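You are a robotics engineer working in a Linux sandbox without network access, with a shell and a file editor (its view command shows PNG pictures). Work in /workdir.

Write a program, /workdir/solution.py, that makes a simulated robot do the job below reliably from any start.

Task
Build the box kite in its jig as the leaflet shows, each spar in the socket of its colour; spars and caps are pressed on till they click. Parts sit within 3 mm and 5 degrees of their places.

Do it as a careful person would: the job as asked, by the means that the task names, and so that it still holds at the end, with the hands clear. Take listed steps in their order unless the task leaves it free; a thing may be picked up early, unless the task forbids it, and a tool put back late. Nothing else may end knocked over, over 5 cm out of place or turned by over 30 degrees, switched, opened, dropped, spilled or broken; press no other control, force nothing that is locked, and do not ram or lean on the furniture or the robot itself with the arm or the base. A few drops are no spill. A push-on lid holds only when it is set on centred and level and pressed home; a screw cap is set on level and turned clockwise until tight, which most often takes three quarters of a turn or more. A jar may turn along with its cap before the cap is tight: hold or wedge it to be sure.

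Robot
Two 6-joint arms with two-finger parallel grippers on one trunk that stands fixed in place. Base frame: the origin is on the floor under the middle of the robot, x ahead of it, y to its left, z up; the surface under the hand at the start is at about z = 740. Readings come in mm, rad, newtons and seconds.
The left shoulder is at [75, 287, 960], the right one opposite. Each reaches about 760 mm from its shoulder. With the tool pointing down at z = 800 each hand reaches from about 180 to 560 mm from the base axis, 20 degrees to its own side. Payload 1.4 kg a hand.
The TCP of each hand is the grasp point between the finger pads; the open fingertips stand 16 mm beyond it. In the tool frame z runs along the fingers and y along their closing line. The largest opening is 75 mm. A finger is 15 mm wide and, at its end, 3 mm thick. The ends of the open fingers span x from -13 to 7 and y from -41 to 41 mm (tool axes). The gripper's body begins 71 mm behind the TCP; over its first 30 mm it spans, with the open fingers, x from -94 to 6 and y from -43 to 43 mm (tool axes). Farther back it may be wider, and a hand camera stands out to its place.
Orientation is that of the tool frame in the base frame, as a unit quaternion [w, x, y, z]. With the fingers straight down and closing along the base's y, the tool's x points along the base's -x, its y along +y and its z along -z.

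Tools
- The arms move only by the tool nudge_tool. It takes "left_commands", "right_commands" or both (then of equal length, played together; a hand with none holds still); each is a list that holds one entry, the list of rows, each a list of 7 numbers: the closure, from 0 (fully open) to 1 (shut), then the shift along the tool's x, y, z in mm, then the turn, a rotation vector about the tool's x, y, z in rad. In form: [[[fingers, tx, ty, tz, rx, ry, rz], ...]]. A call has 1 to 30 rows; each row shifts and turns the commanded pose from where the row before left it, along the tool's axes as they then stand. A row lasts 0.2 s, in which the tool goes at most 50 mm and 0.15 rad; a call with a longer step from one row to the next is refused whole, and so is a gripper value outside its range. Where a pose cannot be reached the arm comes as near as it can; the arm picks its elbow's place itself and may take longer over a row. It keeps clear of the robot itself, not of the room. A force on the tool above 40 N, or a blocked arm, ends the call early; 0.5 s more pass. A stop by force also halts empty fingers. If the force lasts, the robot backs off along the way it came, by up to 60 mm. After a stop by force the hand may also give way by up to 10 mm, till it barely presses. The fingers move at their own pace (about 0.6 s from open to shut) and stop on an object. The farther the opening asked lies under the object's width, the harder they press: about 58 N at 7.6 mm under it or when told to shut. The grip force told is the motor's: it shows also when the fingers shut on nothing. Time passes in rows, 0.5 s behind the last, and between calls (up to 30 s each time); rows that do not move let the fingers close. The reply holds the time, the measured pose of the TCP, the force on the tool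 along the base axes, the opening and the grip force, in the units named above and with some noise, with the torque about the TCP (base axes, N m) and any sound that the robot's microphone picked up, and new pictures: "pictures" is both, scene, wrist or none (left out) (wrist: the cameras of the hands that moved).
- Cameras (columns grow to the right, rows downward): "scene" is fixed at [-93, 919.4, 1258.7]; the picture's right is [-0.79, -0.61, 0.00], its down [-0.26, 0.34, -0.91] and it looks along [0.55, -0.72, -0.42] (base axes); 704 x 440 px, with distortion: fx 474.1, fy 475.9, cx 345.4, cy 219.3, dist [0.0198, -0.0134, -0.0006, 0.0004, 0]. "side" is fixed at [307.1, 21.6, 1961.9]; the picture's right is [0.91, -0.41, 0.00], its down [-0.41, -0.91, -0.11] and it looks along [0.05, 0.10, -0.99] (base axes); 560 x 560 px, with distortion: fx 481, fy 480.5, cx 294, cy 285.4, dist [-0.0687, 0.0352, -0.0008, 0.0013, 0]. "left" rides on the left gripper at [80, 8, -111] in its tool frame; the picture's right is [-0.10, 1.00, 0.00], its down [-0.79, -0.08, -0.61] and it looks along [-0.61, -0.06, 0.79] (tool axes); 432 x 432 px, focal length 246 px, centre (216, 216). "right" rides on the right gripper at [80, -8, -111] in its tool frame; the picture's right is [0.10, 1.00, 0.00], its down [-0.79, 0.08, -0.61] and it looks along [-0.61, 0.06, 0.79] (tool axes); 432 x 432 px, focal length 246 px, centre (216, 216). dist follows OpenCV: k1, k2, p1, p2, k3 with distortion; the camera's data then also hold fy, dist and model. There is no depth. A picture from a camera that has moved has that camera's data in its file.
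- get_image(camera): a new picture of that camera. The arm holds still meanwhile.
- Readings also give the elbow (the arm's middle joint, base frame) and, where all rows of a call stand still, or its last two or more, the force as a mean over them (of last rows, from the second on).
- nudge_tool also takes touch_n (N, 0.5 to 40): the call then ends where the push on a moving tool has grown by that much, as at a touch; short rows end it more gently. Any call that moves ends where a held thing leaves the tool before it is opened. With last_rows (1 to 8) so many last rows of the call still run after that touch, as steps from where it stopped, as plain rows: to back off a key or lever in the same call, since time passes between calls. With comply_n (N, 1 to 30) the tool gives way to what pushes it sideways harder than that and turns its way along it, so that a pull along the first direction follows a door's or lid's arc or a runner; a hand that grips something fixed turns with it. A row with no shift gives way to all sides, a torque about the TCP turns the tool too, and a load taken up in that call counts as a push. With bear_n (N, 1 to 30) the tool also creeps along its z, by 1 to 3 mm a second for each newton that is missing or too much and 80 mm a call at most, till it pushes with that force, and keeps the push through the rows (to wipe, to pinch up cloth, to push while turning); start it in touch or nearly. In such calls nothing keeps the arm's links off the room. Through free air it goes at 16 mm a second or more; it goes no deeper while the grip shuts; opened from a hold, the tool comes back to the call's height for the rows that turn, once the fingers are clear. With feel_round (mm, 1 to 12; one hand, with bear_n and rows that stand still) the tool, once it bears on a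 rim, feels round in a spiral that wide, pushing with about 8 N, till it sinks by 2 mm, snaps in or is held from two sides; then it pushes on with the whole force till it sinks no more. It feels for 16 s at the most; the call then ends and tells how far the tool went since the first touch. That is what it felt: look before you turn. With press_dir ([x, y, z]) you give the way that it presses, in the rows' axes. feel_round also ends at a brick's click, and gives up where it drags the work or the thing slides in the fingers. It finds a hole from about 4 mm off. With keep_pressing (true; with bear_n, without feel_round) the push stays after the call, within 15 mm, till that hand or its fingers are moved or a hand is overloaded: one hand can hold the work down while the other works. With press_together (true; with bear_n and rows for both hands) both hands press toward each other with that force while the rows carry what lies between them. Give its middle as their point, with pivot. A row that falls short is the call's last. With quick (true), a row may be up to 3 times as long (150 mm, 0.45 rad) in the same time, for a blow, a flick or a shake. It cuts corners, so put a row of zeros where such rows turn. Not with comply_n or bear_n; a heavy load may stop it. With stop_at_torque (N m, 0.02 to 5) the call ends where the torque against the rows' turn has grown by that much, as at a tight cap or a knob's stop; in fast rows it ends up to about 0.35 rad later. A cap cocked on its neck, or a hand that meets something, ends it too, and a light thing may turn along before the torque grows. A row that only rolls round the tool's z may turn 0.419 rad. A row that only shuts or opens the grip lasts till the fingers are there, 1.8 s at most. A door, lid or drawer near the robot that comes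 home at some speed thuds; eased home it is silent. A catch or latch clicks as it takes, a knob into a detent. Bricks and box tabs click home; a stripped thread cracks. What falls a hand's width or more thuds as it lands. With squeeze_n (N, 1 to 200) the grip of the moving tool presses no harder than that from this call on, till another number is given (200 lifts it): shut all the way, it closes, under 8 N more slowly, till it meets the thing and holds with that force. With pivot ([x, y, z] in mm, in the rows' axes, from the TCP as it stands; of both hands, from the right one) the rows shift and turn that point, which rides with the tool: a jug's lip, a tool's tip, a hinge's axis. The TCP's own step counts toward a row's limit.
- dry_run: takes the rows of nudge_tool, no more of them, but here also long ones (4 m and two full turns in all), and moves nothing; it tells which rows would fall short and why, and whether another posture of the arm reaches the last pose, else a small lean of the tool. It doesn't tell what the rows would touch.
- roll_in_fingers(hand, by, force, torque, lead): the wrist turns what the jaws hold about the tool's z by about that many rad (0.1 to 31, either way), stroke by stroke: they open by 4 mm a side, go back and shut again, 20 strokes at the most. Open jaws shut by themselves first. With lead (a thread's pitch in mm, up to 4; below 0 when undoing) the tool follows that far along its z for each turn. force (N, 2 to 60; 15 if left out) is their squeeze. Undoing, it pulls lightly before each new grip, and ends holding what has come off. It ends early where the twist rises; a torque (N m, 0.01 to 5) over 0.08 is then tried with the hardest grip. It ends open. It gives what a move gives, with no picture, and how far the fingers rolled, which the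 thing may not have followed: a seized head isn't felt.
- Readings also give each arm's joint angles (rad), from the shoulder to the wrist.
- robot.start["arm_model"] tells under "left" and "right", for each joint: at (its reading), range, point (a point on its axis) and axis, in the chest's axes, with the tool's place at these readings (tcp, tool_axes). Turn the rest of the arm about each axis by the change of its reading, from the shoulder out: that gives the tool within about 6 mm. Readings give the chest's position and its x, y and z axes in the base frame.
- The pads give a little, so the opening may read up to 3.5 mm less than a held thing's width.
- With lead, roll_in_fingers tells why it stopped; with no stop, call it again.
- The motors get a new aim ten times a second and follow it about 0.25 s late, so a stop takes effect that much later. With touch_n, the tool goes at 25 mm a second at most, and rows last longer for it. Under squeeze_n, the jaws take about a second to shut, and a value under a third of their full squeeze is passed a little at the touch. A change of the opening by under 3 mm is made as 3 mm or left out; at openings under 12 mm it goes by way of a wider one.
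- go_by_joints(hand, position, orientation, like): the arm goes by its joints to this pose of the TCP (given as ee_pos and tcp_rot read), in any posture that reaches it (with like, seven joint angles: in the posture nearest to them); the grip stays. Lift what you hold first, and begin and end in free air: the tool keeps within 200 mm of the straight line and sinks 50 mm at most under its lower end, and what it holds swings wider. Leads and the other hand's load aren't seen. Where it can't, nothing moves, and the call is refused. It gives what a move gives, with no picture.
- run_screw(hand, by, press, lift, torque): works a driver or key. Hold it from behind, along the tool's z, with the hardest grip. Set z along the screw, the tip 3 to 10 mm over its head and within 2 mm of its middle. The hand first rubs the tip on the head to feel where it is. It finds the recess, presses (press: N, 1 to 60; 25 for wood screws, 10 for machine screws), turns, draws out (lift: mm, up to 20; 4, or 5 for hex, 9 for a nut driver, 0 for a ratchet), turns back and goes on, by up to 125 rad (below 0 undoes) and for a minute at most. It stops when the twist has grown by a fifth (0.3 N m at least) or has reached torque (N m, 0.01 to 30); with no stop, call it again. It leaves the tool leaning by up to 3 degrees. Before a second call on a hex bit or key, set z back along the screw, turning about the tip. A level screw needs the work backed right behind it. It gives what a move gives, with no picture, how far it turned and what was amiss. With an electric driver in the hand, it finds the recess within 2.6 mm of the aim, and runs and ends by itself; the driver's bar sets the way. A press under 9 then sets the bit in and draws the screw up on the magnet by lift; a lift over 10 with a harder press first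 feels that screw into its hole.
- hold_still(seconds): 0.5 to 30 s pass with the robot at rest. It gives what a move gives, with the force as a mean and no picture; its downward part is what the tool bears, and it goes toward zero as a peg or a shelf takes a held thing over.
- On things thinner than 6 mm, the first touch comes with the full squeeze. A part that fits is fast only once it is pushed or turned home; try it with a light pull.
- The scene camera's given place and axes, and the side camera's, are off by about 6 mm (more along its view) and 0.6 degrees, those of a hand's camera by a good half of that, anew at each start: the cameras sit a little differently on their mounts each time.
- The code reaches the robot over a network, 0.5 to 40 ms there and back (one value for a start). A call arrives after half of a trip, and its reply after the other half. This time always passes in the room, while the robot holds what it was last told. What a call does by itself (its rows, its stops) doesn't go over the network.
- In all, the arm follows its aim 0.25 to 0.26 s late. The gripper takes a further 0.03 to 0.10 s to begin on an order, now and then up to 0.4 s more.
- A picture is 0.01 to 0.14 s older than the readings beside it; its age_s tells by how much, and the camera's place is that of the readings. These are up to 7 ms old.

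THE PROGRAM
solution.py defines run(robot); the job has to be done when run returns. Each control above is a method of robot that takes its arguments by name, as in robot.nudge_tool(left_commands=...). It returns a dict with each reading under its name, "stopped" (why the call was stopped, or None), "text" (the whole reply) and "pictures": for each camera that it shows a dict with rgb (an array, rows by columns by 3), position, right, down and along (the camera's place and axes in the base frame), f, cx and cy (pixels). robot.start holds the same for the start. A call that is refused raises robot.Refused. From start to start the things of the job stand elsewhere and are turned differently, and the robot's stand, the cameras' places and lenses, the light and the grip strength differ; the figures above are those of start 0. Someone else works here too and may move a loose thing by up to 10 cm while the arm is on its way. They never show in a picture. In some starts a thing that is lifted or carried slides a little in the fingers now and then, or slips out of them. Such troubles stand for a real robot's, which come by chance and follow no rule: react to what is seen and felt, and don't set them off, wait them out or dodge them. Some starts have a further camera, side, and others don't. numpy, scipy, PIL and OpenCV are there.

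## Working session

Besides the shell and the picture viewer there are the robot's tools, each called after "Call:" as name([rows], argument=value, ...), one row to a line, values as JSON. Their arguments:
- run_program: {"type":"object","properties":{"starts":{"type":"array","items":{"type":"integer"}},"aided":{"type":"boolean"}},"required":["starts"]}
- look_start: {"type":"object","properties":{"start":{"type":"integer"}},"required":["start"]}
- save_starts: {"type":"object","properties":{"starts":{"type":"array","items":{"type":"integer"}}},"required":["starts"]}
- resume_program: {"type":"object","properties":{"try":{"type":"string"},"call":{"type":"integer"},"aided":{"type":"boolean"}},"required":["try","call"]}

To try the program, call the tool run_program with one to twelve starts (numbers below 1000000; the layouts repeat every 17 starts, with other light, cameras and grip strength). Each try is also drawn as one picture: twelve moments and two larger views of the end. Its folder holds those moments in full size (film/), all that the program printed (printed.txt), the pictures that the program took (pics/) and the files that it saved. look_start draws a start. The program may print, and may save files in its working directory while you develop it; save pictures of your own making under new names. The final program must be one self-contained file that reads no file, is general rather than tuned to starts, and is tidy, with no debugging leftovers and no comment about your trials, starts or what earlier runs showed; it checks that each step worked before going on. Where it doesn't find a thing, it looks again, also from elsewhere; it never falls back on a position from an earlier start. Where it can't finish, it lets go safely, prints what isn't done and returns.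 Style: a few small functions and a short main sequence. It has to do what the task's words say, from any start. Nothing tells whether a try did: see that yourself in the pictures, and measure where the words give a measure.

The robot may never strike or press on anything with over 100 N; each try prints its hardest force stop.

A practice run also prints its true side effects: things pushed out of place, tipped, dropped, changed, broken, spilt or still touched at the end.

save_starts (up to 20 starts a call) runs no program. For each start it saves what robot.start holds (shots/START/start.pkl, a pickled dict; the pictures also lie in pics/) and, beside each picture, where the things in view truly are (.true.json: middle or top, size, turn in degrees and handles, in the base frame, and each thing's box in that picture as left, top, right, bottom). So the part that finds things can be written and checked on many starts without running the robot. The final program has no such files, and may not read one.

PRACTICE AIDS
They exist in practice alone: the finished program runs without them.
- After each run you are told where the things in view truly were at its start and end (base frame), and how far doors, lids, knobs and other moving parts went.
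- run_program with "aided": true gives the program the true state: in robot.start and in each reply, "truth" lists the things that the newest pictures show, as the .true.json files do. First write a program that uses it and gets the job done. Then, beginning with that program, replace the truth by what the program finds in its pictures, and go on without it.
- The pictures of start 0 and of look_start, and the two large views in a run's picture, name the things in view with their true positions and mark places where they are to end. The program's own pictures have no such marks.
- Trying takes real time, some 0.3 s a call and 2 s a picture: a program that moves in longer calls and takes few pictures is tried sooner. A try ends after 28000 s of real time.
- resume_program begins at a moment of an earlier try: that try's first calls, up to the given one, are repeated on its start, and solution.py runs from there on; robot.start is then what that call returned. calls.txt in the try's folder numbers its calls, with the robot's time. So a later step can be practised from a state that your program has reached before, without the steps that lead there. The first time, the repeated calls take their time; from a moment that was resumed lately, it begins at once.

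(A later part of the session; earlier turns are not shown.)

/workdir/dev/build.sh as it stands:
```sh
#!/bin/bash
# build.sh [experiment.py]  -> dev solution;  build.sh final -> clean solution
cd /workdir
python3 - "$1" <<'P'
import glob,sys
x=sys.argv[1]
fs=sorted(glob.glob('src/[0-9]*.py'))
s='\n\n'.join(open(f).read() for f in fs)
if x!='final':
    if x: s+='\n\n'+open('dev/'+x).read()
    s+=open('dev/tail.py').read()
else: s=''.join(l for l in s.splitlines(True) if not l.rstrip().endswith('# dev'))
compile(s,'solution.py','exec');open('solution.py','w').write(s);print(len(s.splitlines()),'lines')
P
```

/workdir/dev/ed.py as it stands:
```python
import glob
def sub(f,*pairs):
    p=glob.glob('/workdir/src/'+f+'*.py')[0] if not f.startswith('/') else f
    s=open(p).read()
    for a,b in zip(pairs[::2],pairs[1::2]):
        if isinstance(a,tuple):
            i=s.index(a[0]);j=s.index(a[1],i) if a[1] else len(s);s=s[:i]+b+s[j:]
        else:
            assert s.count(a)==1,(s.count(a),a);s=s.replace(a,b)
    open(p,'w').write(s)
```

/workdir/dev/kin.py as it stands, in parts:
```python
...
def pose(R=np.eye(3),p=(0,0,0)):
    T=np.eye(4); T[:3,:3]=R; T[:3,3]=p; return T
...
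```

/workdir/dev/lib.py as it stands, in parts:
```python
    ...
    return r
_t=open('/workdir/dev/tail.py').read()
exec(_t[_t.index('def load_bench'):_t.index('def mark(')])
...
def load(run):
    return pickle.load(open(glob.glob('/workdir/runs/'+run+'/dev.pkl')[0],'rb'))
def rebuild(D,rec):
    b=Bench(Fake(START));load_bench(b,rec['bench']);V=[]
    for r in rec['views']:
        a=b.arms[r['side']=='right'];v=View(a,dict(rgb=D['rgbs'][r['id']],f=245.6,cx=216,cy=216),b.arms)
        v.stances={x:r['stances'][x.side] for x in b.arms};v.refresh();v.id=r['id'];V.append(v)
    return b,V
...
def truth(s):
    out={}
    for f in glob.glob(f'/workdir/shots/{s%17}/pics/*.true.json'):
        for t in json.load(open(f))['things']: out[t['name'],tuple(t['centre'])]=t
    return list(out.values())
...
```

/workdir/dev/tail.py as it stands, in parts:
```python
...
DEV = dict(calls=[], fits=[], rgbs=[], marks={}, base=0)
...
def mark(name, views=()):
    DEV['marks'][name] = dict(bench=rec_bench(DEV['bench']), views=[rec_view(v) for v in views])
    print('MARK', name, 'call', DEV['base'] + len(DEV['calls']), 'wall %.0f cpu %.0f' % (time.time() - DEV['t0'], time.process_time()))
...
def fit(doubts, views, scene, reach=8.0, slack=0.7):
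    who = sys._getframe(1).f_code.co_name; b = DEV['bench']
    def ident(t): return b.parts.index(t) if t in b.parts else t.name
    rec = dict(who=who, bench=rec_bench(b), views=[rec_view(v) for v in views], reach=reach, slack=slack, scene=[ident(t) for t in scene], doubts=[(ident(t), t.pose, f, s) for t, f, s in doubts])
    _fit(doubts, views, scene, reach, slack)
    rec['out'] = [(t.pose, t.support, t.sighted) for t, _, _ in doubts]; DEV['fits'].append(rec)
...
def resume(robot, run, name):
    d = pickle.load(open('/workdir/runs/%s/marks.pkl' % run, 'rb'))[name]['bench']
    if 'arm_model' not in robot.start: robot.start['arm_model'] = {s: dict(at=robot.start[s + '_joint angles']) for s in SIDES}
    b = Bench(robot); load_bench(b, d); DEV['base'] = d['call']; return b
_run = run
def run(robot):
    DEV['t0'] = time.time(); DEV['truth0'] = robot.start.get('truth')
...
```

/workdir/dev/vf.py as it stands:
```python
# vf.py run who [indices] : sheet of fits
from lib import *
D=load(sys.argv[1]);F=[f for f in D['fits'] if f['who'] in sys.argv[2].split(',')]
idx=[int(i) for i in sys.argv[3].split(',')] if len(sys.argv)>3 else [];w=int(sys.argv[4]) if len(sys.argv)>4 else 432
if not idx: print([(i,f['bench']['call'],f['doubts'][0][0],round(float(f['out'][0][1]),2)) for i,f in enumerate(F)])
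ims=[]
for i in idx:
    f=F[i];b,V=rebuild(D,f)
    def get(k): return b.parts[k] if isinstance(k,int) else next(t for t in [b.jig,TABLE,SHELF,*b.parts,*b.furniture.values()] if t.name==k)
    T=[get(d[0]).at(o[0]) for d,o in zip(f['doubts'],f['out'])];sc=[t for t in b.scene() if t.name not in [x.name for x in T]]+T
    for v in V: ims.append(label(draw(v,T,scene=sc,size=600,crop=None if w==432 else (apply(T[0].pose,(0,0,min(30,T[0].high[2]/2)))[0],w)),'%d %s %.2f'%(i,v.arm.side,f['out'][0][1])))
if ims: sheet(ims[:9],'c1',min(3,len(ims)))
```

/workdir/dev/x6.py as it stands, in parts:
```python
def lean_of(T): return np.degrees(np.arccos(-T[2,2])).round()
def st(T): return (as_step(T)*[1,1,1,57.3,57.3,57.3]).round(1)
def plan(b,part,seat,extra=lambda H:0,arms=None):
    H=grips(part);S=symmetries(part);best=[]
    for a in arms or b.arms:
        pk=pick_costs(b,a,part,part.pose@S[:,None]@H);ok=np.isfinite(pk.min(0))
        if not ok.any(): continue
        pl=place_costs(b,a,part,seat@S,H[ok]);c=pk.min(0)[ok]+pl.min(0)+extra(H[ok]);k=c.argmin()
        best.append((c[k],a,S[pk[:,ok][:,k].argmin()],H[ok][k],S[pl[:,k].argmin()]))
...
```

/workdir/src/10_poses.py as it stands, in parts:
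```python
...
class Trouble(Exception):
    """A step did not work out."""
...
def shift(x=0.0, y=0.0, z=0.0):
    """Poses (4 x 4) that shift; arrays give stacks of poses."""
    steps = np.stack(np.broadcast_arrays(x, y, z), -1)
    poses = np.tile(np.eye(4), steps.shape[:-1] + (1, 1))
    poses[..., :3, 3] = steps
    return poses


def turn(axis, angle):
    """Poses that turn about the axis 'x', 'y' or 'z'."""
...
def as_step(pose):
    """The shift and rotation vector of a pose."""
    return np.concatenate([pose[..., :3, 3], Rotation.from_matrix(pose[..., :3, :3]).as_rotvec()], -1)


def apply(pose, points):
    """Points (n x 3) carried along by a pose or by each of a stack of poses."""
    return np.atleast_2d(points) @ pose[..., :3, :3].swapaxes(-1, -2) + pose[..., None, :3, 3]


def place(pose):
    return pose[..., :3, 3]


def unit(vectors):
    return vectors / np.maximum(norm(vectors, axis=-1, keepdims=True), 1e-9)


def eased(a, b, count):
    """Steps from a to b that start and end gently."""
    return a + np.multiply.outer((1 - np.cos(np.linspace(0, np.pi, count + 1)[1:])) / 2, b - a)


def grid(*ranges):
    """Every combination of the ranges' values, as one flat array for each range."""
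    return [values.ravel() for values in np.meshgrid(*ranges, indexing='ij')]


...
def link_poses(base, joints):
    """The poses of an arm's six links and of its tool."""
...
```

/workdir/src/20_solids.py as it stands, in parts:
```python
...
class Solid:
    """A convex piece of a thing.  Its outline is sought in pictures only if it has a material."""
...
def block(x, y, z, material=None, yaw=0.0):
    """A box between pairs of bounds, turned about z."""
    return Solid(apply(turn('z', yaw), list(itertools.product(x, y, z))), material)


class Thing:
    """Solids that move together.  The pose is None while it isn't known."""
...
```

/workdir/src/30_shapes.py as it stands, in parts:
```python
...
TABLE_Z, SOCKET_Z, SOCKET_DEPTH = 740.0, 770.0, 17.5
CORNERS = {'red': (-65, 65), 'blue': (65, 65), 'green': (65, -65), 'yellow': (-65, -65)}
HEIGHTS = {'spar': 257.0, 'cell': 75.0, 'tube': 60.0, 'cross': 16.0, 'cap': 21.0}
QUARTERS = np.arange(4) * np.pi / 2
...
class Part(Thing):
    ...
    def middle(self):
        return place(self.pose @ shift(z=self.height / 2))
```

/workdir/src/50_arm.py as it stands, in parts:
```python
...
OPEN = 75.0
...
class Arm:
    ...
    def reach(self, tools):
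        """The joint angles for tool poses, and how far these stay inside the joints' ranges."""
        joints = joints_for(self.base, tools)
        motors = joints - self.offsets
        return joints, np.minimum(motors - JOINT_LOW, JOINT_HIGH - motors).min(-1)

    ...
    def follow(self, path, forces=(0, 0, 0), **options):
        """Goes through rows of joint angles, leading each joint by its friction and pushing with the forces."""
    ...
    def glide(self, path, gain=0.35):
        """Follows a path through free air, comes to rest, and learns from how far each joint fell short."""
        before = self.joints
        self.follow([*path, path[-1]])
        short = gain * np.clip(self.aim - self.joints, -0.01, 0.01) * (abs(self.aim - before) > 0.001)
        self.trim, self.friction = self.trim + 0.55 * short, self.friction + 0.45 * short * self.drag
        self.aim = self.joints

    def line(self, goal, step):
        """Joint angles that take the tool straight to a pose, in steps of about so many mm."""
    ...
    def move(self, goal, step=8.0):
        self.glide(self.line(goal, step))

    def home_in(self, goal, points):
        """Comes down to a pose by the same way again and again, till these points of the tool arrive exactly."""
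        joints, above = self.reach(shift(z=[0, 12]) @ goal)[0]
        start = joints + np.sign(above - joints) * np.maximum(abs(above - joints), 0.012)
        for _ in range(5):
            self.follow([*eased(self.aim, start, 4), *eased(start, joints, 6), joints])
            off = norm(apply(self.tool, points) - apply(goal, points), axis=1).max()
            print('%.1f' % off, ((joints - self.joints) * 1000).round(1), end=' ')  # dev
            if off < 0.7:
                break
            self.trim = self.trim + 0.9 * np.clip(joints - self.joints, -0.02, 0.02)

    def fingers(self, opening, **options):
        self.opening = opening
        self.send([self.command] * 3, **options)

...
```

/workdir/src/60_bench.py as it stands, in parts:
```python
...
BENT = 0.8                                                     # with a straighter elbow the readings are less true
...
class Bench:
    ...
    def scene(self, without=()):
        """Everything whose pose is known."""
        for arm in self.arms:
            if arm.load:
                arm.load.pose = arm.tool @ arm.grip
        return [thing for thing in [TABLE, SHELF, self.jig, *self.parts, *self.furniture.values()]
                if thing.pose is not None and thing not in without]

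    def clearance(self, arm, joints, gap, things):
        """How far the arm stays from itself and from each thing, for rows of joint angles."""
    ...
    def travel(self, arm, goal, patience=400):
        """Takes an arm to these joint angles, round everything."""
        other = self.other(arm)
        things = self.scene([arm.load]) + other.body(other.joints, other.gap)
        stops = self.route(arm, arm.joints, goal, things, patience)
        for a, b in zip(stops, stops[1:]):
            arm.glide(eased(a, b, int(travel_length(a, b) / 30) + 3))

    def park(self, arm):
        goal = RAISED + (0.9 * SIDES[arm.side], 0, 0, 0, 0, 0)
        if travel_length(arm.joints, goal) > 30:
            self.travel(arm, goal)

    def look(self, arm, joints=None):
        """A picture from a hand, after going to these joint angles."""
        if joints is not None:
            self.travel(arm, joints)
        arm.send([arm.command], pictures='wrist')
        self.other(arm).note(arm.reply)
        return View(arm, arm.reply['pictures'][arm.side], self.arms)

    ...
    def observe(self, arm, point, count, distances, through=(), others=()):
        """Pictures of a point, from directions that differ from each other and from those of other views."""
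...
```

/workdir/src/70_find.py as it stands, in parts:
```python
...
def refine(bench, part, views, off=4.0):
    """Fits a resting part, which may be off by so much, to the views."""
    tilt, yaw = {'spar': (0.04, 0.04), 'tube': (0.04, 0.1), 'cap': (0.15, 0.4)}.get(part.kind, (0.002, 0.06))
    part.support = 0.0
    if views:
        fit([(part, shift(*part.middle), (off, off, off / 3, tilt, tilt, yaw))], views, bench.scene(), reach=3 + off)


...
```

View /workdir/pics/c1.png

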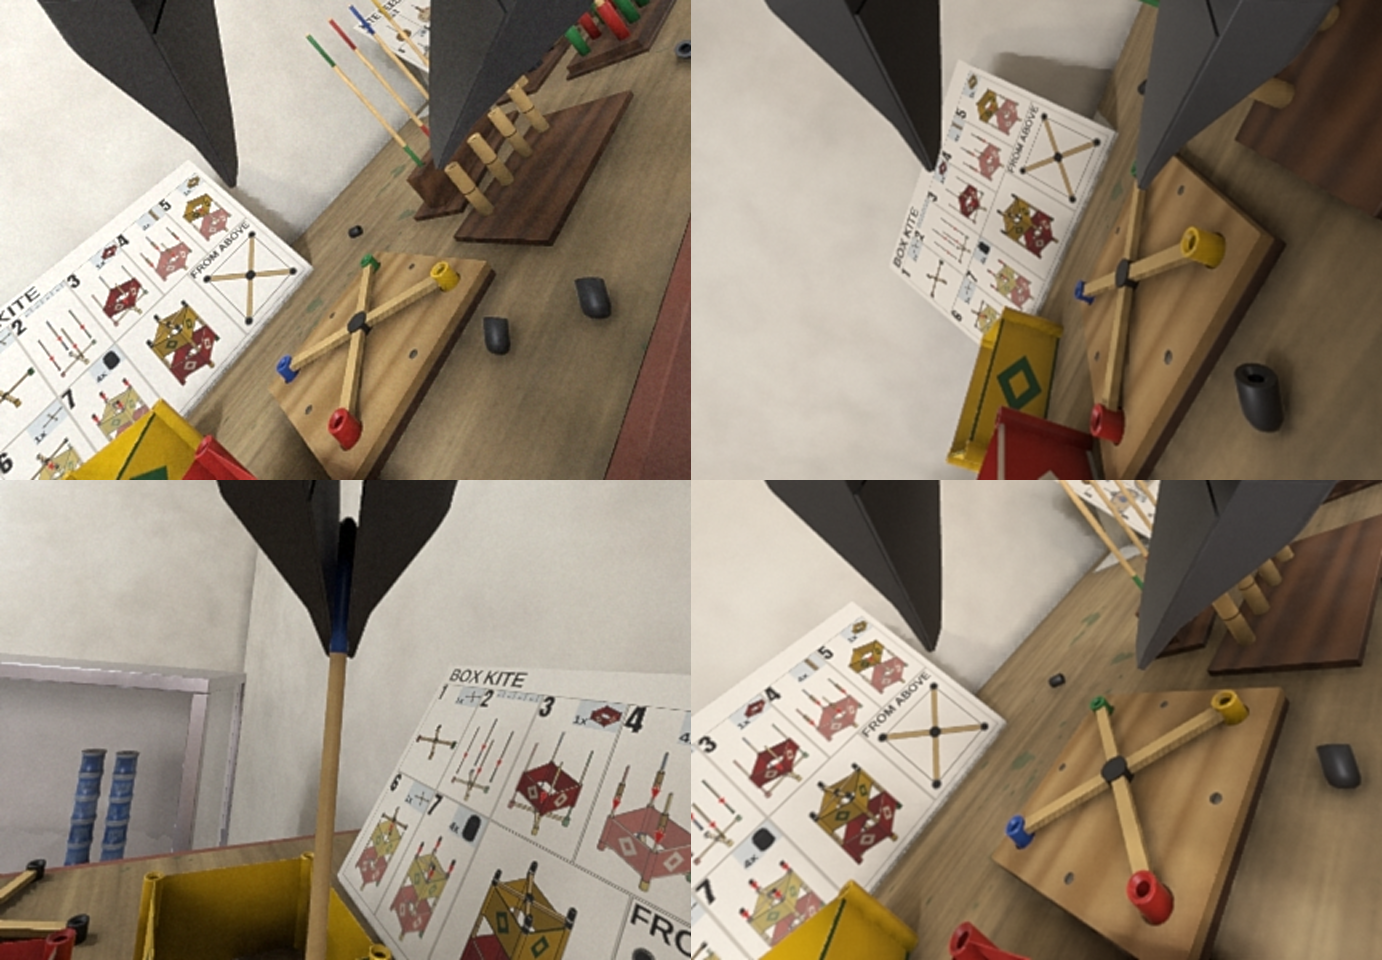

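```bash
cd /workdir; cat > src/75_planning.py <<'E'
# ---------------------------------------------------------------- choosing how to hold a part

SPAR_TOP = HEIGHTS['spar'] - SOCKET_DEPTH
OPENINGS = {'spar': 30.0, 'cell': 24.0, 'tube': 34.0, 'cross': 30.0, 'cap': 38.0}
LIFTS = {'spar': 62.0, 'cell': 30.0, 'tube': 30.0, 'cross': 30.0, 'cap': 25.0}
HOVER, THREADED, STAND_OFF = 35.0, 20.0, 45.0
# the point on the part (x, y, z), the hand's heading and lean there, how far that point lies beyond the TCP
GRIPS = {
    'spar': (0, 0, (246, 220, 190, 150), 0, np.radians(range(20, 121, 10)), (4, 10)),
    'cell': (65, (-25, 0, 25), 60, (-np.pi / 2, np.pi / 2), np.radians(range(-20, 61, 10)), 4),
    'tube': (0, 0, 50, 0, np.radians(range(0, 121, 10)), 8),
    'cross': ((30, 45), 0, 8, (0, np.pi), np.radians(range(-20, 46, 5)), 9),
    'cap': (0, 0, 11, 0, np.radians(range(0, 131, 10)), 9)}
Plan = collections.namedtuple('Plan', 'cost arm part hold seat')


def grips(part):
    """The tool's poses, in the part's frame, with which the part can be put on."""
    x, y, z, heading, lean, depth = grid(*GRIPS[part.kind])
    return (turn('z', np.pi / 4 * (part.kind == 'cross')) @ shift(x, y, z) @ turn('z', heading)
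            @ turn('y', np.pi - lean) @ shift(z=-depth))


def symmetries(part):
    """The turns that leave a part as it is."""
    return turn('z', QUARTERS if part.kind in ('cell', 'cross') else np.radians(range(0, 360, 10)))


def run_in(part, seat):
    """How far a part goes from its first touch to its seat."""
    return SOCKET_DEPTH if part.kind == 'spar' else SPAR_TOP - seat[2, 3]


def awkwardness(bench, arm, stages, gap, things):
    """How near each of many moves comes to joint limits and things; infinite if it can't be made.

    The stages are arrays of tool poses, one for each stage of the moves.
    """
    joints, room = arm.reach(np.array(stages))
    costs = (np.clip(1 - room / 0.25, 0, 1)**2 + 3 * np.maximum(BENT - joints[..., 2], 0)).max(0)
    costs[room.min(0) < 0.02] = np.inf
    for stage in joints:
        left = np.isfinite(costs)
        if left.any():
            gaps = bench.clearance(arm, stage[left], gap, things)
            costs[left] += np.where(gaps.min(0) > -0.5, (np.clip(1 - gaps / 15, 0, 1)**2).sum(0), np.inf)
    return costs


def pick_costs(bench, arm, part, tools):
    stages = [tools, tools @ shift(z=-STAND_OFF / 2), tools @ shift(z=-STAND_OFF)]
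    return (awkwardness(bench, arm, stages, OPENINGS[part.kind], bench.scene())
            + awkwardness(bench, arm, [shift(z=LIFTS[part.kind]) @ tools], OPENINGS[part.kind], bench.scene([part])))


def place_costs(bench, arm, part, seat, holds):
    """For each symmetry and hold, the cost of putting a part on, and how far over its seat it is let go."""
    tools = bench.jig.pose @ seat @ symmetries(part)[:, None] @ holds
    gap, things, way = OPENINGS[part.kind], bench.scene([part]), run_in(part, seat)
    entering = awkwardness(bench, arm, [shift(z=way + HOVER) @ tools, shift(z=way) @ tools], gap, things)
    entering += np.arccos(-tools[..., 2, 2].clip(-1, 1)) * (part.kind in ('spar', 'cap'))
    best, slides = np.full(entering.shape, np.inf), np.zeros(entering.shape)
    for slide in [*np.arange(way - THREADED, 10, -15), 0]:
        going, costs = np.isfinite(entering), entering + slide / 30
        lowered = shift(z=slide) @ tools[going]
        costs[going] += awkwardness(bench, arm, [lowered, lowered @ shift(z=-STAND_OFF)], gap, things)
        entering[np.isinf(costs)] = np.inf
        best, slides = np.minimum(best, costs), np.where(costs < best, slide, slides)
    return best, slides


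def free_seats(bench, part, height):
    """The places at this height over the sockets where a part may still go."""
    spots = ([CORNERS[part.colour]] if part.kind == 'spar' else CORNERS.values() if part.kind in ('tube', 'cap')
             else [(0, 0)])
    taken = [tuple(place(each.seat)) for each in bench.parts if each.seat is not None]
    return [shift(x, y, height) for x, y in spots if (x, y, height) not in taken]


def best_plan(bench, parts, height):
    """The least awkward way to take one of the parts straight to a seat, or None."""
    plans = []
    for arm, part in itertools.product(bench.arms, parts):
        holds = symmetries(part)[:, None] @ grips(part)
        picks = pick_costs(bench, arm, part, part.pose @ holds)
        usable = np.flatnonzero(np.isfinite(picks.min(0)))
        holds, picks = holds[picks.argmin(0)[usable], usable], picks.min(0)[usable]
        for seat in free_seats(bench, part, height) if len(usable) else []:
            costs = picks + place_costs(bench, arm, part, seat, holds)[0].min(0)
            costs -= norm(place(bench.jig.pose @ seat)[:2]) / 100             # far seats first
            plans.append(Plan(costs.min(), arm, part, holds[costs.argmin()], seat))
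    return min((plan for plan in plans if np.isfinite(plan.cost)), key=lambda plan: plan.cost, default=None)
E
cd dev; python3 - <<'E'
from ed import sub
sub('10','import copy\n','import collections\nimport copy\n')
sub('30','(700, TABLE_Z))]','(700, TABLE_Z - 2))]',"block((-94, 8), (-60, 60), (-82, -65))","block((-94, 8), (-60, 60), (-82, -65))")
E
cat > d5.py <<'E'
from lib import *
STEPS = [('spar', -17.5), ('red cell', 0), ('tube', 75), ('yellow cell', 135), ('cross', 210), ('cap', 226)]
D=load('017_start0');b,V=rebuild(D,dict(bench=D['marks']['cal2']['bench'],views=[]))
for name,h in STEPS:
    while True:
        P=[p for p in b.parts if name in p.name and p.seat is None]
        if not P: break
        t=time.time();pl=best_plan(b,P,h)
        if not pl: print('none',len(P),[p.middle for p in P]);break
        c,s=place_costs(b,pl.arm,pl.part,pl.seat,pl.hold[None])
        print(pl.part.name,pl.arm.side,round(pl.cost,2),place(pl.seat),place(pl.hold),np.degrees(np.arccos(-pl.hold[2,2])).round(),'slide',s.ravel()[c.argmin()],c.min().round(2),round(time.time()-t,1))
        pl.part.seat=pl.seat;pl.part.pose=b.jig.pose@pl.seat
E
python3 d5.py; python3 -c "
from lib import *
for t in truth(3): print(t)
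" | cut -c1-250 | head -30; ls ../shots/3 ../shots/3/pics
```

```text
blue spar right -4.03 [ 65.   65.  -17.5] [ -7.5   -4.33 195.  ] 60.0 slide 0.0 1.05 2.5
green spar right -3.9 [ 65.  -65.  -17.5] [ -7.54  -1.33 252.43] 50.0 slide 0.0 0.87 1.8
red spar right -3.01 [-65.   65.  -17.5] [ -7.54  -1.33 252.43] 50.0 slide 0.0 0.87 1.0
yellow spar right -2.61 [-65.  -65.  -17.5] [ -7.54  -1.33 226.43] 50.0 slide 0.0 0.87 0.5
red cell left 0.41 [0. 0. 0.] [-2.   65.   63.46] 30.0 slide 114.5 4.07 0.1
tube left -4.83 [65. 65. 75.] [-7.4   1.31 52.74] 70.0 slide 0.0 0.02 2.3
tube right -4.49 [ 65. -65.  75.] [-7.06  2.57 52.74] 70.0 slide 0.0 0.02 1.5
tube right -3.6 [-65.  65.  75.] [-6.51  3.76 52.74] 70.0 slide 0.0 0.02 0.8
tube right -3.24 [-65. -65.  75.] [-6.51  3.76 52.74] 70.0 slide 0.0 0.02 0.3
yellow cell left -4.06 [  0.   0. 135.] [ 65.   -22.43  63.06] 40.0 slide 0.0 0.02 0.1
cross left -3.24 [  0.   0. 210.] [-23.9  -23.9   16.16] 25.0 slide 0.0 0.01 0.1
cap left -2.53 [ 65.  65. 226.] [-8.46  0.   14.08] 70.0 slide 0.0 1.47 0.3
cap right -2.43 [ 65. -65. 226.] [-9.  0. 11.] 90.0 slide 0.0 1.73 0.2
none 2 [array([364.3 , -19.28, 749.4 ]), array([256.34, 141.4 , 749.19])]
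{'name': 'spacer tube', 'centre': [477.0, -102.0, 778.0], 'size': [13.0, 13.0, 60.0], 'yaw': -103.0, 'tilt': 0, 'foot_top_z': [748.0, 808.0]}
{'name': 'spacer tube', 'centre': [467.0, -144.0, 778.0], 'size': [13.0, 13.0, 60.0], 'yaw': -103.0, 'tilt': 0, 'foot_top_z': [748.0, 808.0], 'box': [80, 234, 100, 260]}
{'name': 'spacer tube', 'centre': [457.0, -187.0, 778.0], 'size': [13.0, 13.0, 60.0], 'yaw': -103.0, 'tilt': 0, 'foot_top_z': [748.0, 808.0], 'box': [53, 233, 77, 260]}
{'name': 'spacer tube', 'centre': [447.0, -230.0, 778.0], 'size': [13.0, 13.0, 60.0], 'yaw': -103.0, 'tilt': 0, 'foot_top_z': [748.0, 808.0], 'box': [27, 231, 53, 259]}
{'name': 'red sail cell', 'centre': [328.0, 279.0, 777.0], 'size': [143.0, 143.0, 75.0], 'yaw': -94.0, 'tilt': 0, 'foot_top_z': [740.0, 815.0], 'box': [272, 85, 416, 200]}
{'name': 'yellow sail cell', 'centre': [511.0, 267.0, 777.0], 'size': [143.0, 143.0, 75.0], 'yaw': 178.0, 'tilt': 0, 'foot_top_z': [740.0, 815.0], 'box': [266, 197, 367, 284]}
{'name': 'head cross', 'centre': [407.0, 457.0, 748.0], 'size': [146.0, 146.0, 16.0], 'yaw': -174.0, 'tilt': 0, 'foot_top_z': [740.0, 756.0], 'box': [370, 141, 432, 216]}
{'name': 'red long spar', 'centre': [608.0, -109.0, 876.0], 'size': [8.0, 8.0, 257.0], 'yaw': -64.0, 'tilt': 2, 'foot_top_z': [748.0, 1005.0], 'box': [95, 394, 106, 424]}
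{'name': 'end cap', 'centre': [304.0, 131.0, 748.0], 'size': [16.0, 16.0, 21.0], 'yaw': 52.0, 'tilt': 87, 'foot_top_z': [739.0, 756.0], 'box': [220, 130, 236, 145]}
{'name': 'yellow long spar', 'centre': [647.0, -187.0, 876.0], 'size': [8.0, 8.0, 257.0], 'yaw': -64.0, 'tilt': 2, 'foot_top_z': [748.0, 1005.0], 'box': [57, 353, 87, 432]}
{'name': 'end cap', 'centre': [301.0, -290.0, 749.0], 'size': [16.0, 16.0, 21.0], 'yaw': -61.0, 'tilt': 123, 'foot_top_z': [737.0, 762.0]}
{'name': 'green long spar', 'centre': [588.0, -69.0, 876.0], 'size': [8.0, 8.0, 257.0], 'yaw': -64.0, 'tilt': 2, 'foot_top_z': [748.0, 1005.0]}
{'name': 'end cap', 'centre': [218.0, -191.0, 749.0], 'size': [16.0, 16.0, 21.0], 'yaw': 129.0, 'tilt': 123, 'foot_top_z': [737.0, 762.0]}
{'name': 'blue long spar', 'centre': [627.0, -148.0, 876.0], 'size': [8.0, 8.0, 257.0], 'yaw': -64.0, 'tilt': 2, 'foot_top_z': [748.0, 1005.0], 'box': [75, 364, 97, 430]}
{'name': 'end cap', 'centre': [328.0, -250.0, 749.0], 'size': [16.0, 16.0, 21.0], 'yaw': -81.0, 'tilt': 123, 'foot_top_z': [737.0, 762.0], 'box': [0, 177, 8, 187]}
{'name': 'parts board', 'centre': [435.0, -159.0, 752.0], 'size': [200.0, 110.0, 24.0], 'yaw': -103.0, 'tilt': 0, 'foot_top_z': [740.0, 764.0], 'box': [15, 194, 134, 246]}
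../shots/3:
pics
start.pkl

../shots/3/pics:
000_left.json
000_left.png
000_left.true.json
000_right.json
000_right.png
000_right.true.json
000_scene.json
000_scene.png
000_scene.true.json
000_side.json
000_side.png
000_side.true.json
```

```bash
cd /workdir; cat > src/80_handling.py <<'E'
# ---------------------------------------------------------------- handling a part

HARDEST_PRESS = 28


def pick(bench, arm, part, hold):
    """Checks that the part is still in its place, grips it and lifts it."""
    bench.park(bench.other(arm))
    arm.opening = OPENINGS[part.kind]
    view = bench.look(arm, arm.reach(part.pose @ hold @ shift(z=-STAND_OFF))[0])
    p0 = part.pose  # dev
    fit([(part, shift(*part.middle), (3, 3, 1, 0.01, 0.01, 0.02))], [view], bench.scene(), reach=10)
    print('  relook', st(inv(p0) @ part.pose), round(part.support, 2), part.sighted)  # dev
    if part.support < 0.45:
        part.pose = None
        raise Trouble('the %s is no longer in its place' % part.name)
    arm.move(part.pose @ hold, 5)
    part_in_hand = inv(arm.tool) @ part.pose
    print('  at', st(part_in_hand @ hold), end=' ')  # dev
    arm.fingers(0)
    print('gap', arm.gap, st(inv(arm.tool) @ part.pose @ hold), end=' ')  # dev
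    arm.load, arm.grip = part, shift(y=-(part_in_hand @ hold)[1, 3]) @ part_in_hand
    arm.move(shift(z=LIFTS[part.kind]) @ part.pose @ hold, 5)
    print('lifted', arm.gap)  # dev


def sight_load(bench, arm, entry):
    """Measures, with both cameras, how the part sits in the hand.  Gives the pose of the jig as seen beside it."""
    part, other = arm.load, bench.other(arm)
    views = [bench.look(arm)]
    other.opening = OPEN
    views += bench.observe(other, place(bench.jig.pose @ entry) + (0, 0, 9), 2, (200, 460), [part], views)
    built = [bench.jig] + [each for each in bench.parts if each.seat is not None]
    solids = [Solid(apply(inv(bench.jig.pose) @ each.pose, solid.corners), solid.material)
              for each in built for solid in each.solids]
    near = Thing('kite', [solid for solid in solids if abs(solid.middle[2] - entry[2, 3]) < 75], bench.jig.pose)
    scene = bench.scene(built) + [near] + [Thing('kite', [solid], near.pose) for solid in solids if solid not in near.solids]
    g0 = arm.grip  # dev
    fit([(part, arm.tool, (3, 1.5, 3, 0.015, 0.04, 0.015)), (near, near.pose @ entry, (2, 2, 1, 0.003, 0.003, 0.008))],
        views, scene, reach=10, slack=1.0)
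    print('  sight', len(views), 'grip', st(inv(arm.tool) @ part.pose @ inv(g0)), round(part.support, 2), part.sighted, 'kite', st(inv(bench.jig.pose @ entry) @ near.pose @ entry), round(near.support, 2), near.sighted, 'rel', st(inv(near.pose @ entry) @ part.pose), 'true', true_rel(bench, part, entry))  # dev
    if len(views) < 3 or min(part.support, near.support) < 0.4:
        raise Trouble('the %s is not seen well enough over its place' % part.name)
    arm.grip = inv(arm.tool) @ part.pose
    return near.pose


def push(arm, force):
    """Pushes down, ever harder, till something clicks or the force is reached.  Tells which, and how low it got."""
    for now in [*range(3, force, 3), force]:
        text = arm.follow([arm.aim] * 4, np.outer(np.linspace(max(now - 3, 0), now, 5)[1:], (0, 0, -1)))
        clicked, off = 'snap' in text or 'click' in text, place(arm.tool) - place(link_poses(arm.base, arm.aim)[-1])
        print('  push', now, clicked, off.round(1), arm.reply[arm.side + '_wrist_force'], arm.gap)  # dev
        if clicked or norm(off[:2]) > 12:
            break
    arm.follow([arm.aim] * (now // 2 + 2), np.outer(eased(now, 0, now // 2 + 2), (0, 0, -1)))
    return clicked, off[2]


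def thread(bench, arm, entry, depth):
    """Lines the held part up over the place where it enters, and lowers it in by so much."""
    ends = [(x, y, 0) for x, y in CORNERS.values()] if arm.load.kind in ('cell', 'cross') else (0, 0, 0)
    bench.travel(arm, arm.reach(shift(z=HOVER) @ bench.jig.pose @ entry @ inv(arm.grip))[0])
    for _ in range(4):
        arm.move(shift(z=18) @ bench.jig.pose @ entry @ inv(arm.grip), 4)
        tool = sight_load(bench, arm, entry) @ entry @ inv(arm.grip)
        arm.home_in(shift(z=3) @ tool, apply(arm.grip, ends))
        arm.follow(arm.line(shift(z=-depth) @ tool, 1.5))
        print('  in', (place(arm.tool) - place(tool)).round(1))  # dev
        if arm.tool[2, 3] - tool[2, 3] < -depth / 2 or push(arm, 4)[1] < depth / 2 - 2:
            bench.park(bench.other(arm))
            return tool
    raise Trouble('the %s does not go on' % arm.load.name)


def put_on(bench, arm, seat):
    """Takes the held part to its seat, presses it home if it is of a kind that clicks, and lets go."""
    part, way = arm.load, run_in(arm.load, seat)
    costs, slides = place_costs(bench, arm, part, seat, inv(arm.grip)[None])
    turned, slide = symmetries(part)[costs.argmin()], slides.ravel()[costs.argmin()]
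    tool = thread(bench, arm, shift(z=way) @ seat @ turned, min(way, THREADED))
    if way > THREADED:
        arm.follow(arm.line(shift(z=slide - way) @ tool, 5))
        print('  down', slide, (place(arm.tool) - place(shift(z=slide - way) @ tool)).round(1))  # dev
    elif not push(arm, HARDEST_PRESS)[0]:
        raise Trouble('the %s does not click' % part.name)
    arm.fingers(OPENINGS[part.kind])
    arm.load, part.seat, part.pose = None, seat, bench.jig.pose @ seat
    arm.move(shift(z=slide - way) @ tool @ shift(z=-STAND_OFF), 5)
E
cd dev; python3 - <<'E'
from ed import sub
sub('50',('    def home_in','    def fingers'),'''    def home_in(self, goal, points):
        """Comes straight down to a pose, again and again, till these points of the tool arrive right in line."""
        for _ in range(6):
            self.move(shift(z=12) @ goal, 3)
            self.glide(self.line(goal, 1.5), gain=0.5)
            off = norm((apply(self.tool, points) - apply(goal, points))[:, :2], axis=1).max()
            print('%.1f' % off, end=' ')  # dev
            if off < 1.1:
                break

''')
sub('/workdir/dev/tail.py','_run = run\n','''def st(T): return (as_step(T)*[1,1,1,57.3,57.3,57.3]).round(1)
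def tr(word): print([(t['name'][:6],t['centre'],t.get('tilt')) for t in DEV.get('truth',[]) if word in t['name']])
def true_rel(b, part, entry):
    T = [t for t in DEV.get('truth', []) if all(w in t['name'] for w in part.name.split()) and 'foot' not in t['name']]
    if T: t = min(T, key=lambda t: norm(part.middle - t['centre'])); return t['centre'], t['tilt'], t['yaw']
_run = run
''')
E
cat > x7.py <<'E'
STEPS = [('spar', -17.5), ('red cell', 0), ('tube', 75), ('yellow cell', 135), ('cross', 210), ('cap', 226)]
def run(robot):
    b=resume(robot,'022_start0','red')
    for name,h in STEPS:
        while True:
            P=[p for p in b.parts if name in p.name and p.seat is None]
            if not P: break
            pl=best_plan(b,P,h)
            if not pl: return
            print(pl.part.name,pl.arm.side,round(pl.cost,2),place(pl.seat),place(pl.hold),np.degrees(np.arccos(-pl.hold[2,2])).round())
            pick(b,pl.arm,pl.part,pl.hold);put_on(b,pl.arm,pl.seat);b.look(pl.arm);print(true_rel(b,pl.part,0))
        mark(name)
E
./build.sh x7.py
```

```text
1295 lines
```

Call:
resume_program(try="022_start0", call=245, aided=true)

```text
start 0: the program ran to its end; ended at 915 s after 88 calls; force stops 0; side effects: none; picture: runs/023_start0/film.png
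truly, at the start (base frame, mm): spacer tube middle [444.0, -102.0, 778.0], turned -95.0 degrees; spacer tube middle [441.0, -145.0, 778.0], turned -95.0 degrees; spacer tube middle [437.0, -189.0, 778.0], turned -95.0 degrees; spacer tube middle [434.0, -233.0, 778.0], turned -95.0 degrees; red sail cell middle [329.0, 305.0, 777.0], turned -99.0 degrees; yellow sail cell middle [519.0, 346.0, 777.0], turned -92.0 degrees; head cross middle [321.0, 513.0, 748.0], turned 114.0 degrees; red long spar middle [572.0, -100.0, 876.0], turned -66.0 degrees; end cap middle [261.0, 37.0, 748.0], turned 165.0 degrees; yellow long spar middle [608.0, -181.0, 876.0], turned -66.0 degrees; end cap middle [298.0, 88.0, 748.0], turned 56.0 degrees; green long spar middle [554.0, -60.0, 876.0], turned -66.0 degrees; end cap middle [366.0, -19.0, 749.0], turned 63.0 degrees; blue long spar middle [590.0, -140.0, 876.0], turned -66.0 degrees; end cap middle [258.0, 141.0, 749.0], turned 45.0 degrees; red rung middle [326.0, -448.0, 782.0], turned -90.0 degrees
truly, at the end (base frame, mm): spacer tube middle [485.0, 51.0, 875.0], turned -13.0 degrees; spacer tube middle [354.0, 181.0, 875.0], turned -26.0 degrees; spacer tube middle [442.0, -183.0, 778.0], turned -94.0 degrees; spacer tube middle [484.0, 180.0, 875.0], turned -149.0 degrees; red sail cell middle [419.0, 116.0, 807.0], turned -90.0 degrees; yellow sail cell middle [519.0, 346.0, 777.0], turned -92.0 degrees; head cross middle [321.0, 513.0, 748.0], turned 114.0 degrees; red long spar middle [354.0, 181.0, 881.0], turned 20.0 degrees; end cap middle [261.0, 37.0, 748.0], turned 165.0 degrees; yellow long spar middle [354.0, 51.0, 881.0], turned -70.0 degrees; end cap middle [298.0, 88.0, 748.0], turned 56.0 degrees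; green long spar middle [484.0, 51.0, 881.0], turned -70.0 degrees; end cap middle [366.0, -19.0, 749.0], turned 63.0 degrees; blue long spar middle [484.0, 181.0, 881.0], turned -40.0 degrees; end cap middle [258.0, 141.0, 749.0], turned 45.0 degrees; parts board middle [415.0, -159.0, 752.0], turned -94.0 degrees
MARK spar call 245 wall 0 cpu 1
MARK red cell call 245 wall 0 cpu 1
tube left -4.83 [65. 65. 75.] [-7.4   1.31 52.74] 70.0
  relook [ 0.9 -0.7 -0.6 -0.2  0.1 -0. ] 0.8 64
  at [ 3.7  1.1  3.5 -0.4  0.1  0.9] gap 12.2 [ 3.6  0.8  3.3 -0.5  0.   0.4] lifted 12.2
  sight 3 grip [ 0.3  1.4 -0.7  0.4  0.3 -1.1] 0.58 144 kite [ 0.6  0.6 -0.2 -0.2 -0.  -0.3] 0.65 449 rel [-1.5  0.2 16.8 -1.   0.5  0.2] true ([485.0, 181.0, 1057.0], 1, -150.0)
0.7   in [  0.   -0.6 -18.9]
  down 0.0 [ 0.4 -0.6  1.8]
([486.0, 179.0, 875.0], 0, -150.0)
tube right -4.49 [ 65. -65.  75.] [-7.06  2.57 52.74] 70.0
  relook [-1.1  1.1 -0.7  0.1  0.1  0. ] 0.84 56
  at [ 1.3 -2.4 -1.   0.2  0.2 -0.1] gap 12.2 [ 1.7 -3.4 -1.6  0.2  0.1 -0.1] lifted 12.2
  sight 3 grip [ 0.6  0.2  0.6 -0.  -0.   0.2] 0.8 140 kite [-1.3  0.9 -1.  -0.1  0.1 -0.5] 0.69 453 rel [ 0.7 -1.  19.6  0.3 -0.1  0.6] true ([485.0, 50.0, 1059.0], 1, -13.0)
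0.5   in [ -0.2   0.1 -22. ]
  down 0.0 [0.5 0.8 0.5]
([485.0, 50.0, 875.0], 0, -14.0)
tube right -3.6 [-65.  65.  75.] [-6.51  3.76 52.74] 70.0
  relook [ 1.6  4.1 -0.6 -0.   0.  -0.1] 0.73 50
  at [ 0.5 -0.  -0.1  0.1  0.5 -0.4] gap 13.0 [ 1.6 -1.  -0.6  0.2  0.5 -0.5] lifted 13.0
  sight 3 grip [ 2.  -0.6 -1.4 -0.2  0.6  0.3] 0.73 141 kite [ 0.1  0.3 -0.5 -0.   0.  -0.8] 0.7 639 rel [-4.4  4.7 16.2  0.9  0.5  0.7] true ([350.0, 179.0, 1055.0], 1, -25.0)
1.9 1.3 0.2   in [  0.2  -0.7 -19.4]
  down 0.0 [-1.3  0.2 -0.1]
([354.0, 181.0, 875.0], 0, -26.0)
tube right -3.24 [-65. -65.  75.] [-6.51  3.76 52.74] 70.0
  relook [-0.9 -1.4 -0.7 -0.   0.   0. ] 0.1 64
Traceback (most recent call last):
  File "solution.py", line 1292, in run
    try: _run(Spy(robot))
         ~~~~^^^^^^^^^^^^
  File "solution.py", line 1231, in run
    pick(b,pl.arm,pl.part,pl.hold);put_on(b,pl.arm,pl.seat);b.look(pl.arm);print(true_rel(b,pl.part,0))
    ~~~~^^^^^^^^^^^^^^^^^^^^^^^^^^
  File "solution.py", line 1145, in pick
    raise Trouble('the %s is no longer in its place' % part.name)
<run_path>.Trouble: the tube is no longer in its place
MARK end call 333 wall 319 cpu 11
```

```bash
cd /workdir/dev; cat > d6.py <<'E'
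from lib import *
rng=np.random.default_rng(0)
for run in ('023_start0','022_start0','021_start0'):
  D=load(run)
  for f in [f for f in D['fits'] if f['who']=='pick'][-2:]:
    b,V=rebuild(D,f);p=b.parts[f['doubts'][0][0]];p0=f['doubts'][0][1]
    for off in (0,6,12,20):
      o=[]
      d=off*unit(rng.normal(size=2))
      for reach,s in((8,2),(16,4),(32,8)):
        p.pose=shift(*d)@p0;fit([(p,shift(*p.middle),(s,s,1,.01,.01,.005*s))],V,b.scene(),reach=reach);o.append('%s %.2f'%((place(p.pose)-place(p0)).round(1),p.support))
      print(p.name,off,*o,sep=' | ')
E
python3 d6.py; python3 vf.py 023_start0 pick 0,1,2,3
```

```text
tube | 0 | [ 1.6  3.9 -0.6] 0.73 | [ 1.5  4.2 -0.6] 0.74 | [ 1.4  4.3 -0.6] 0.73
tube | 6 | [ 4.4  2.9 -0.3] 0.67 | [ 3.9  3.2 -0.3] 0.73 | [ 2.4  3.8 -0.5] 0.73
tube | 12 | [-7.   7.7 -1.9] 0.72 | [-3.9  6.5 -1.4] 0.72 | [-1.   5.3 -1. ] 0.73
tube | 20 | [17.  12.9  0.8] 0.06 | [6.6 2.3 0.1] 0.67 | [ 3.5  3.4 -0.4] 0.73
tube | 0 | [-0.9 -1.2 -0.7] 0.10 | [ 4.8  5.9 -0.9] 0.70 | [ 5.   5.9 -0.9] 0.69
tube | 6 | [-5.6  0.6 -0.2] 0.06 | [ 3.4  6.5 -1. ] 0.71 | [ 4.8  6.  -0.9] 0.68
tube | 12 | [-11.7  -0.5   0.2] 0.04 | [-9.4  2.2  0.3] 0.06 | [ 4.7  6.1 -0.8] 0.68
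tube | 20 | [-18.2 -11.4   0. ] 0.03 | [-18.2 -11.6   0. ] 0.03 | [-22.2 -15.1  -0. ] 0.05
red cell | 0 | [ 0.2 -0.3 -0.2] 0.73 | [ 0.4  5.6 -2.6] 0.74 | [ 0.5  5.6 -2.6] 0.75
red cell | 6 | [ 0.4  0.2 -0.4] 0.68 | [ 0.5  5.6 -2.6] 0.74 | [ 0.5  5.6 -2.6] 0.76
red cell | 12 | [ 0.9  6.1 -0.8] 0.54 | [ 0.4  5.7 -2.6] 0.75 | [ 0.4  5.6 -2.6] 0.75
red cell | 20 | [-13.5   4.8   0.9] 0.19 | [-13.1   7.9  -2.5] 0.40 | [ 0.3  5.5 -2.5] 0.76
red spar | 0 | [2.3 0.6 0.8] 0.84 | [7.6 0.9 0.5] 0.86 | [10.1  1.1  0.4] 0.85
red spar | 6 | [-1.6  0.1  0.9] 0.85 | [2.3 0.6 0.7] 0.85 | [3.3 0.7 0.6] 0.85
red spar | 12 | [-9.4  0.3  1.2] 0.88 | [-8.3  0.2  1.1] 0.87 | [0.5 0.7 0.7] 0.85
red spar | 20 | [-16.7  -0.6   1.6] 0.81 | [-10.3  -0.1   1.2] 0.88 | [-8.   0.2  1.1] 0.86
yellow spar | 0 | [2.4 0.  1.5] 0.84 | [6.4 0.4 1.3] 0.84 | [7.7 0.6 1.2] 0.83
yellow spar | 6 | [5.4 0.6 1.4] 0.84 | [5.9 0.5 1.4] 0.83 | [8.7 0.7 1.4] 0.81
yellow spar | 12 | [-10.   -0.9   1.7] 0.87 | [-8.4 -0.6  1.5] 0.86 | [-1.8 -0.1  1.4] 0.83
yellow spar | 20 | [ 9.3 17.7  0. ] 0.00 | [7.5 0.9 1.3] 0.81 | [9.2 0.8 1.3] 0.81
```

View /workdir/pics/c1.png

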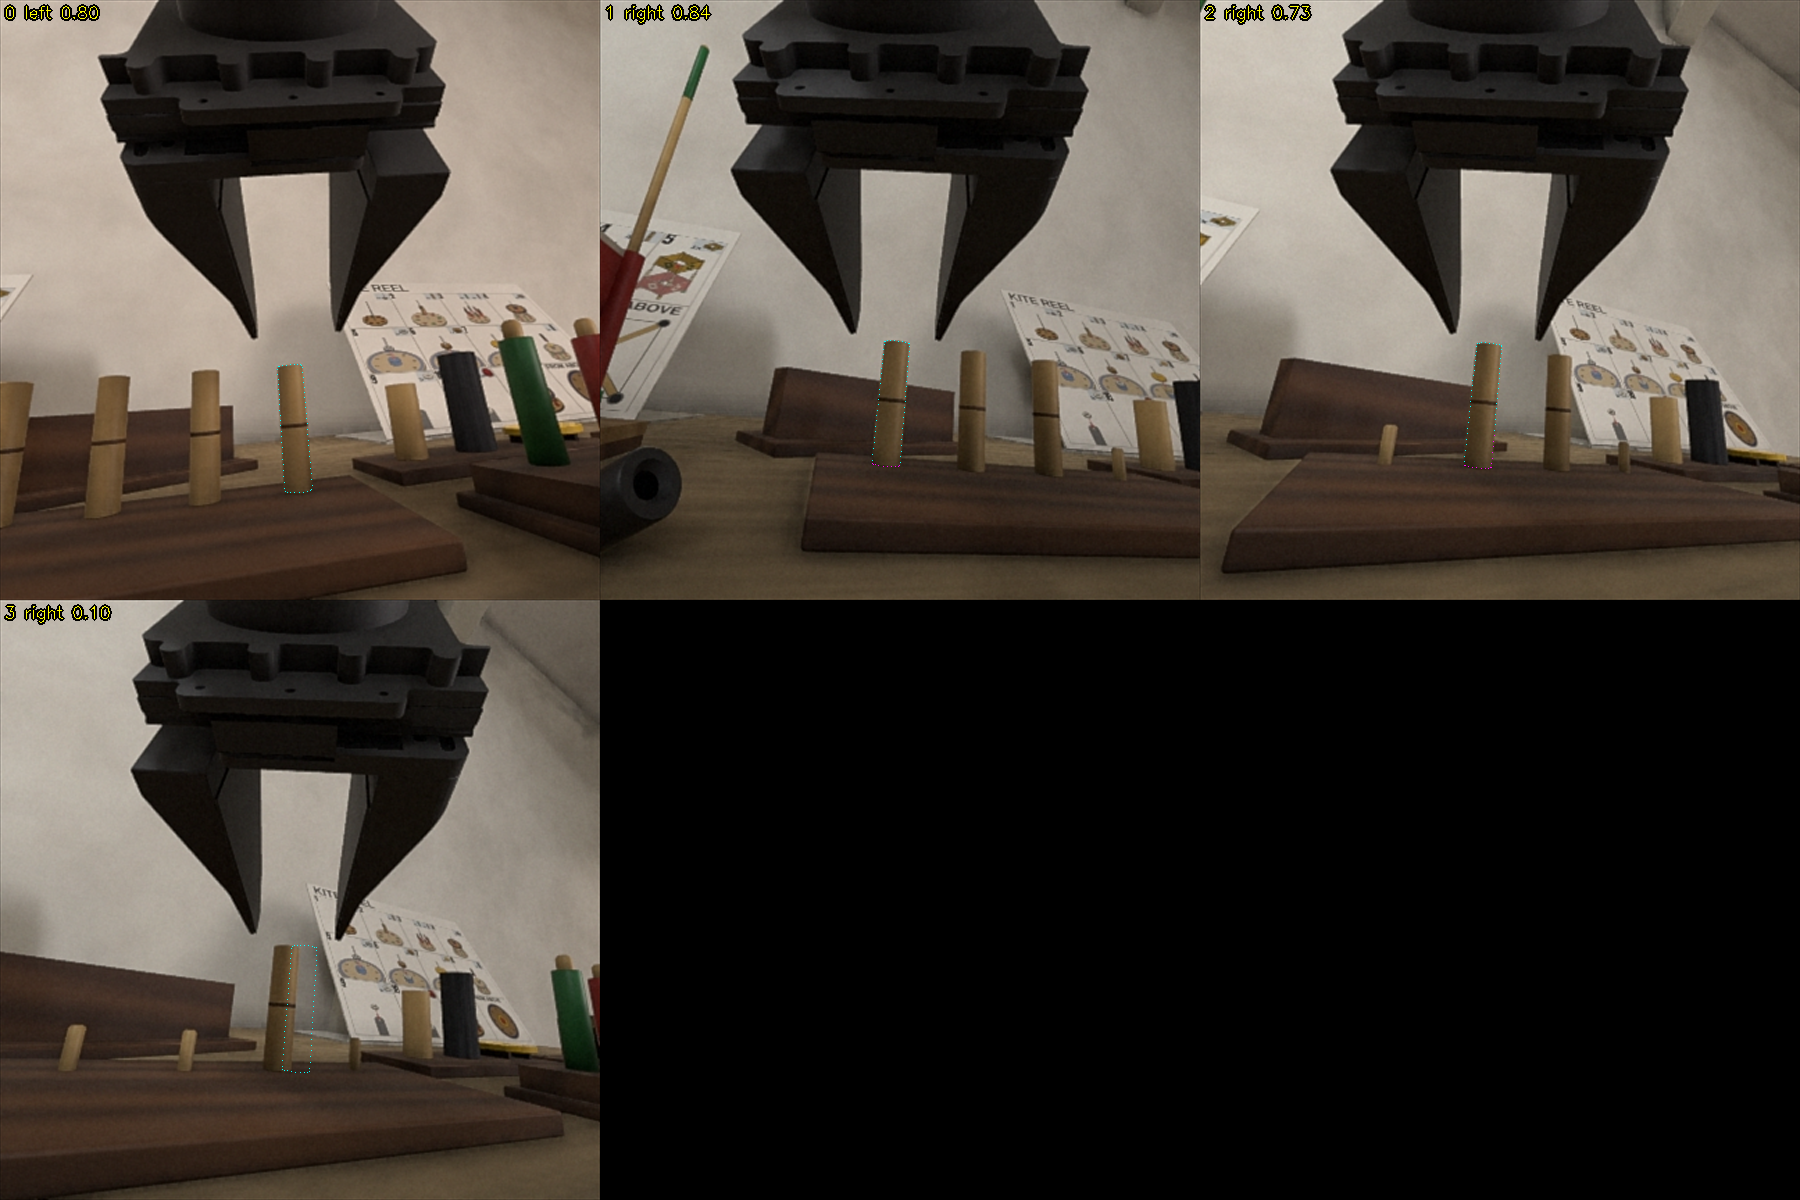

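```bash
cd /workdir/dev; python3 - <<'E'
from ed import sub
sub('60','''        """Pictures of a point, from directions that differ from each other and from those of other views."""''','''        """Pictures of a point, from directions that differ from each other and from those of other eyes."""''',
'''            sines = [norm(np.cross(unit(eyes - point), unit(place(view.camera) - point)), axis=1)
                     for view in [*others, *views]]
''','''            sines = [norm(np.cross(unit(eyes - point), unit(eye - point)), axis=1)
                     for eye in [*others, *(place(view.camera) for view in views)]]
''')
sub('70','(off, off, off / 3, tilt','(off, off, 1.3, tilt')
sub('80',('def pick(','def sight_load'),'''def approach(bench, arm, part, hold):
    """Brings the hand before a part and makes sure, from two sides, that it is still there."""
    bench.park(bench.other(arm))
    arm.opening, tool = OPENINGS[part.kind], part.pose @ hold @ shift(z=-STAND_OFF)
    views = bench.observe(arm, place(part.pose @ hold), 1, (200, 400), [part], [place(tool @ arm.mount)])
    views.append(bench.look(arm, arm.reach(tool)[0]))
    p0 = part.pose  # dev
    refine(bench, part, views, 10.0)
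    print('  relook', (place(part.pose @ hold) - place(p0 @ hold)).round(1), st(inv(p0) @ part.pose)[3:], round(part.support, 2), part.sighted, end=' ')  # dev
    fit([(part, shift(*part.middle), (0.7, 0.7, 0.7, 0.003, 0.003, 0.003))], views[-1:], bench.scene(), 4, 0.3)
    print((place(part.pose @ hold) - place(p0 @ hold)).round(1), round(part.support, 2), part.sighted)  # dev
    if part.support < 0.45:
        part.pose = None
        raise Trouble('the %s is no longer in its place' % part.name)


def pick(bench, arm, part, hold):
    """Grips a part and lifts it."""
    approach(bench, arm, part, hold)
    for back in (20, 0):
        arm.move(part.pose @ hold @ shift(z=-back), 2.5)
    print('  at', st(inv(arm.tool) @ part.pose @ hold), end=' ')  # dev
    arm.fingers(0)
    print('gap', arm.gap, st(inv(arm.tool) @ part.pose @ hold), end=' ')  # dev
    in_hand = inv(arm.tool) @ part.pose
    arm.load, arm.grip = part, shift(y=-(in_hand @ hold)[1, 3]) @ in_hand
    arm.move(shift(z=LIFTS[part.kind]) @ arm.tool, 4)
    print('lifted', arm.gap)  # dev


''','[part], views)','[part], [place(views[0].camera)])')
E
sed -i "s/b=resume(robot,'022_start0','red')/b=resume(robot,'023_start0','end');p=[p for p in b.parts if p.pose is None][0];p.pose=shift(438,-188,748)/" x7.py; ./build.sh x7.py
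```

```text
1304 lines
```

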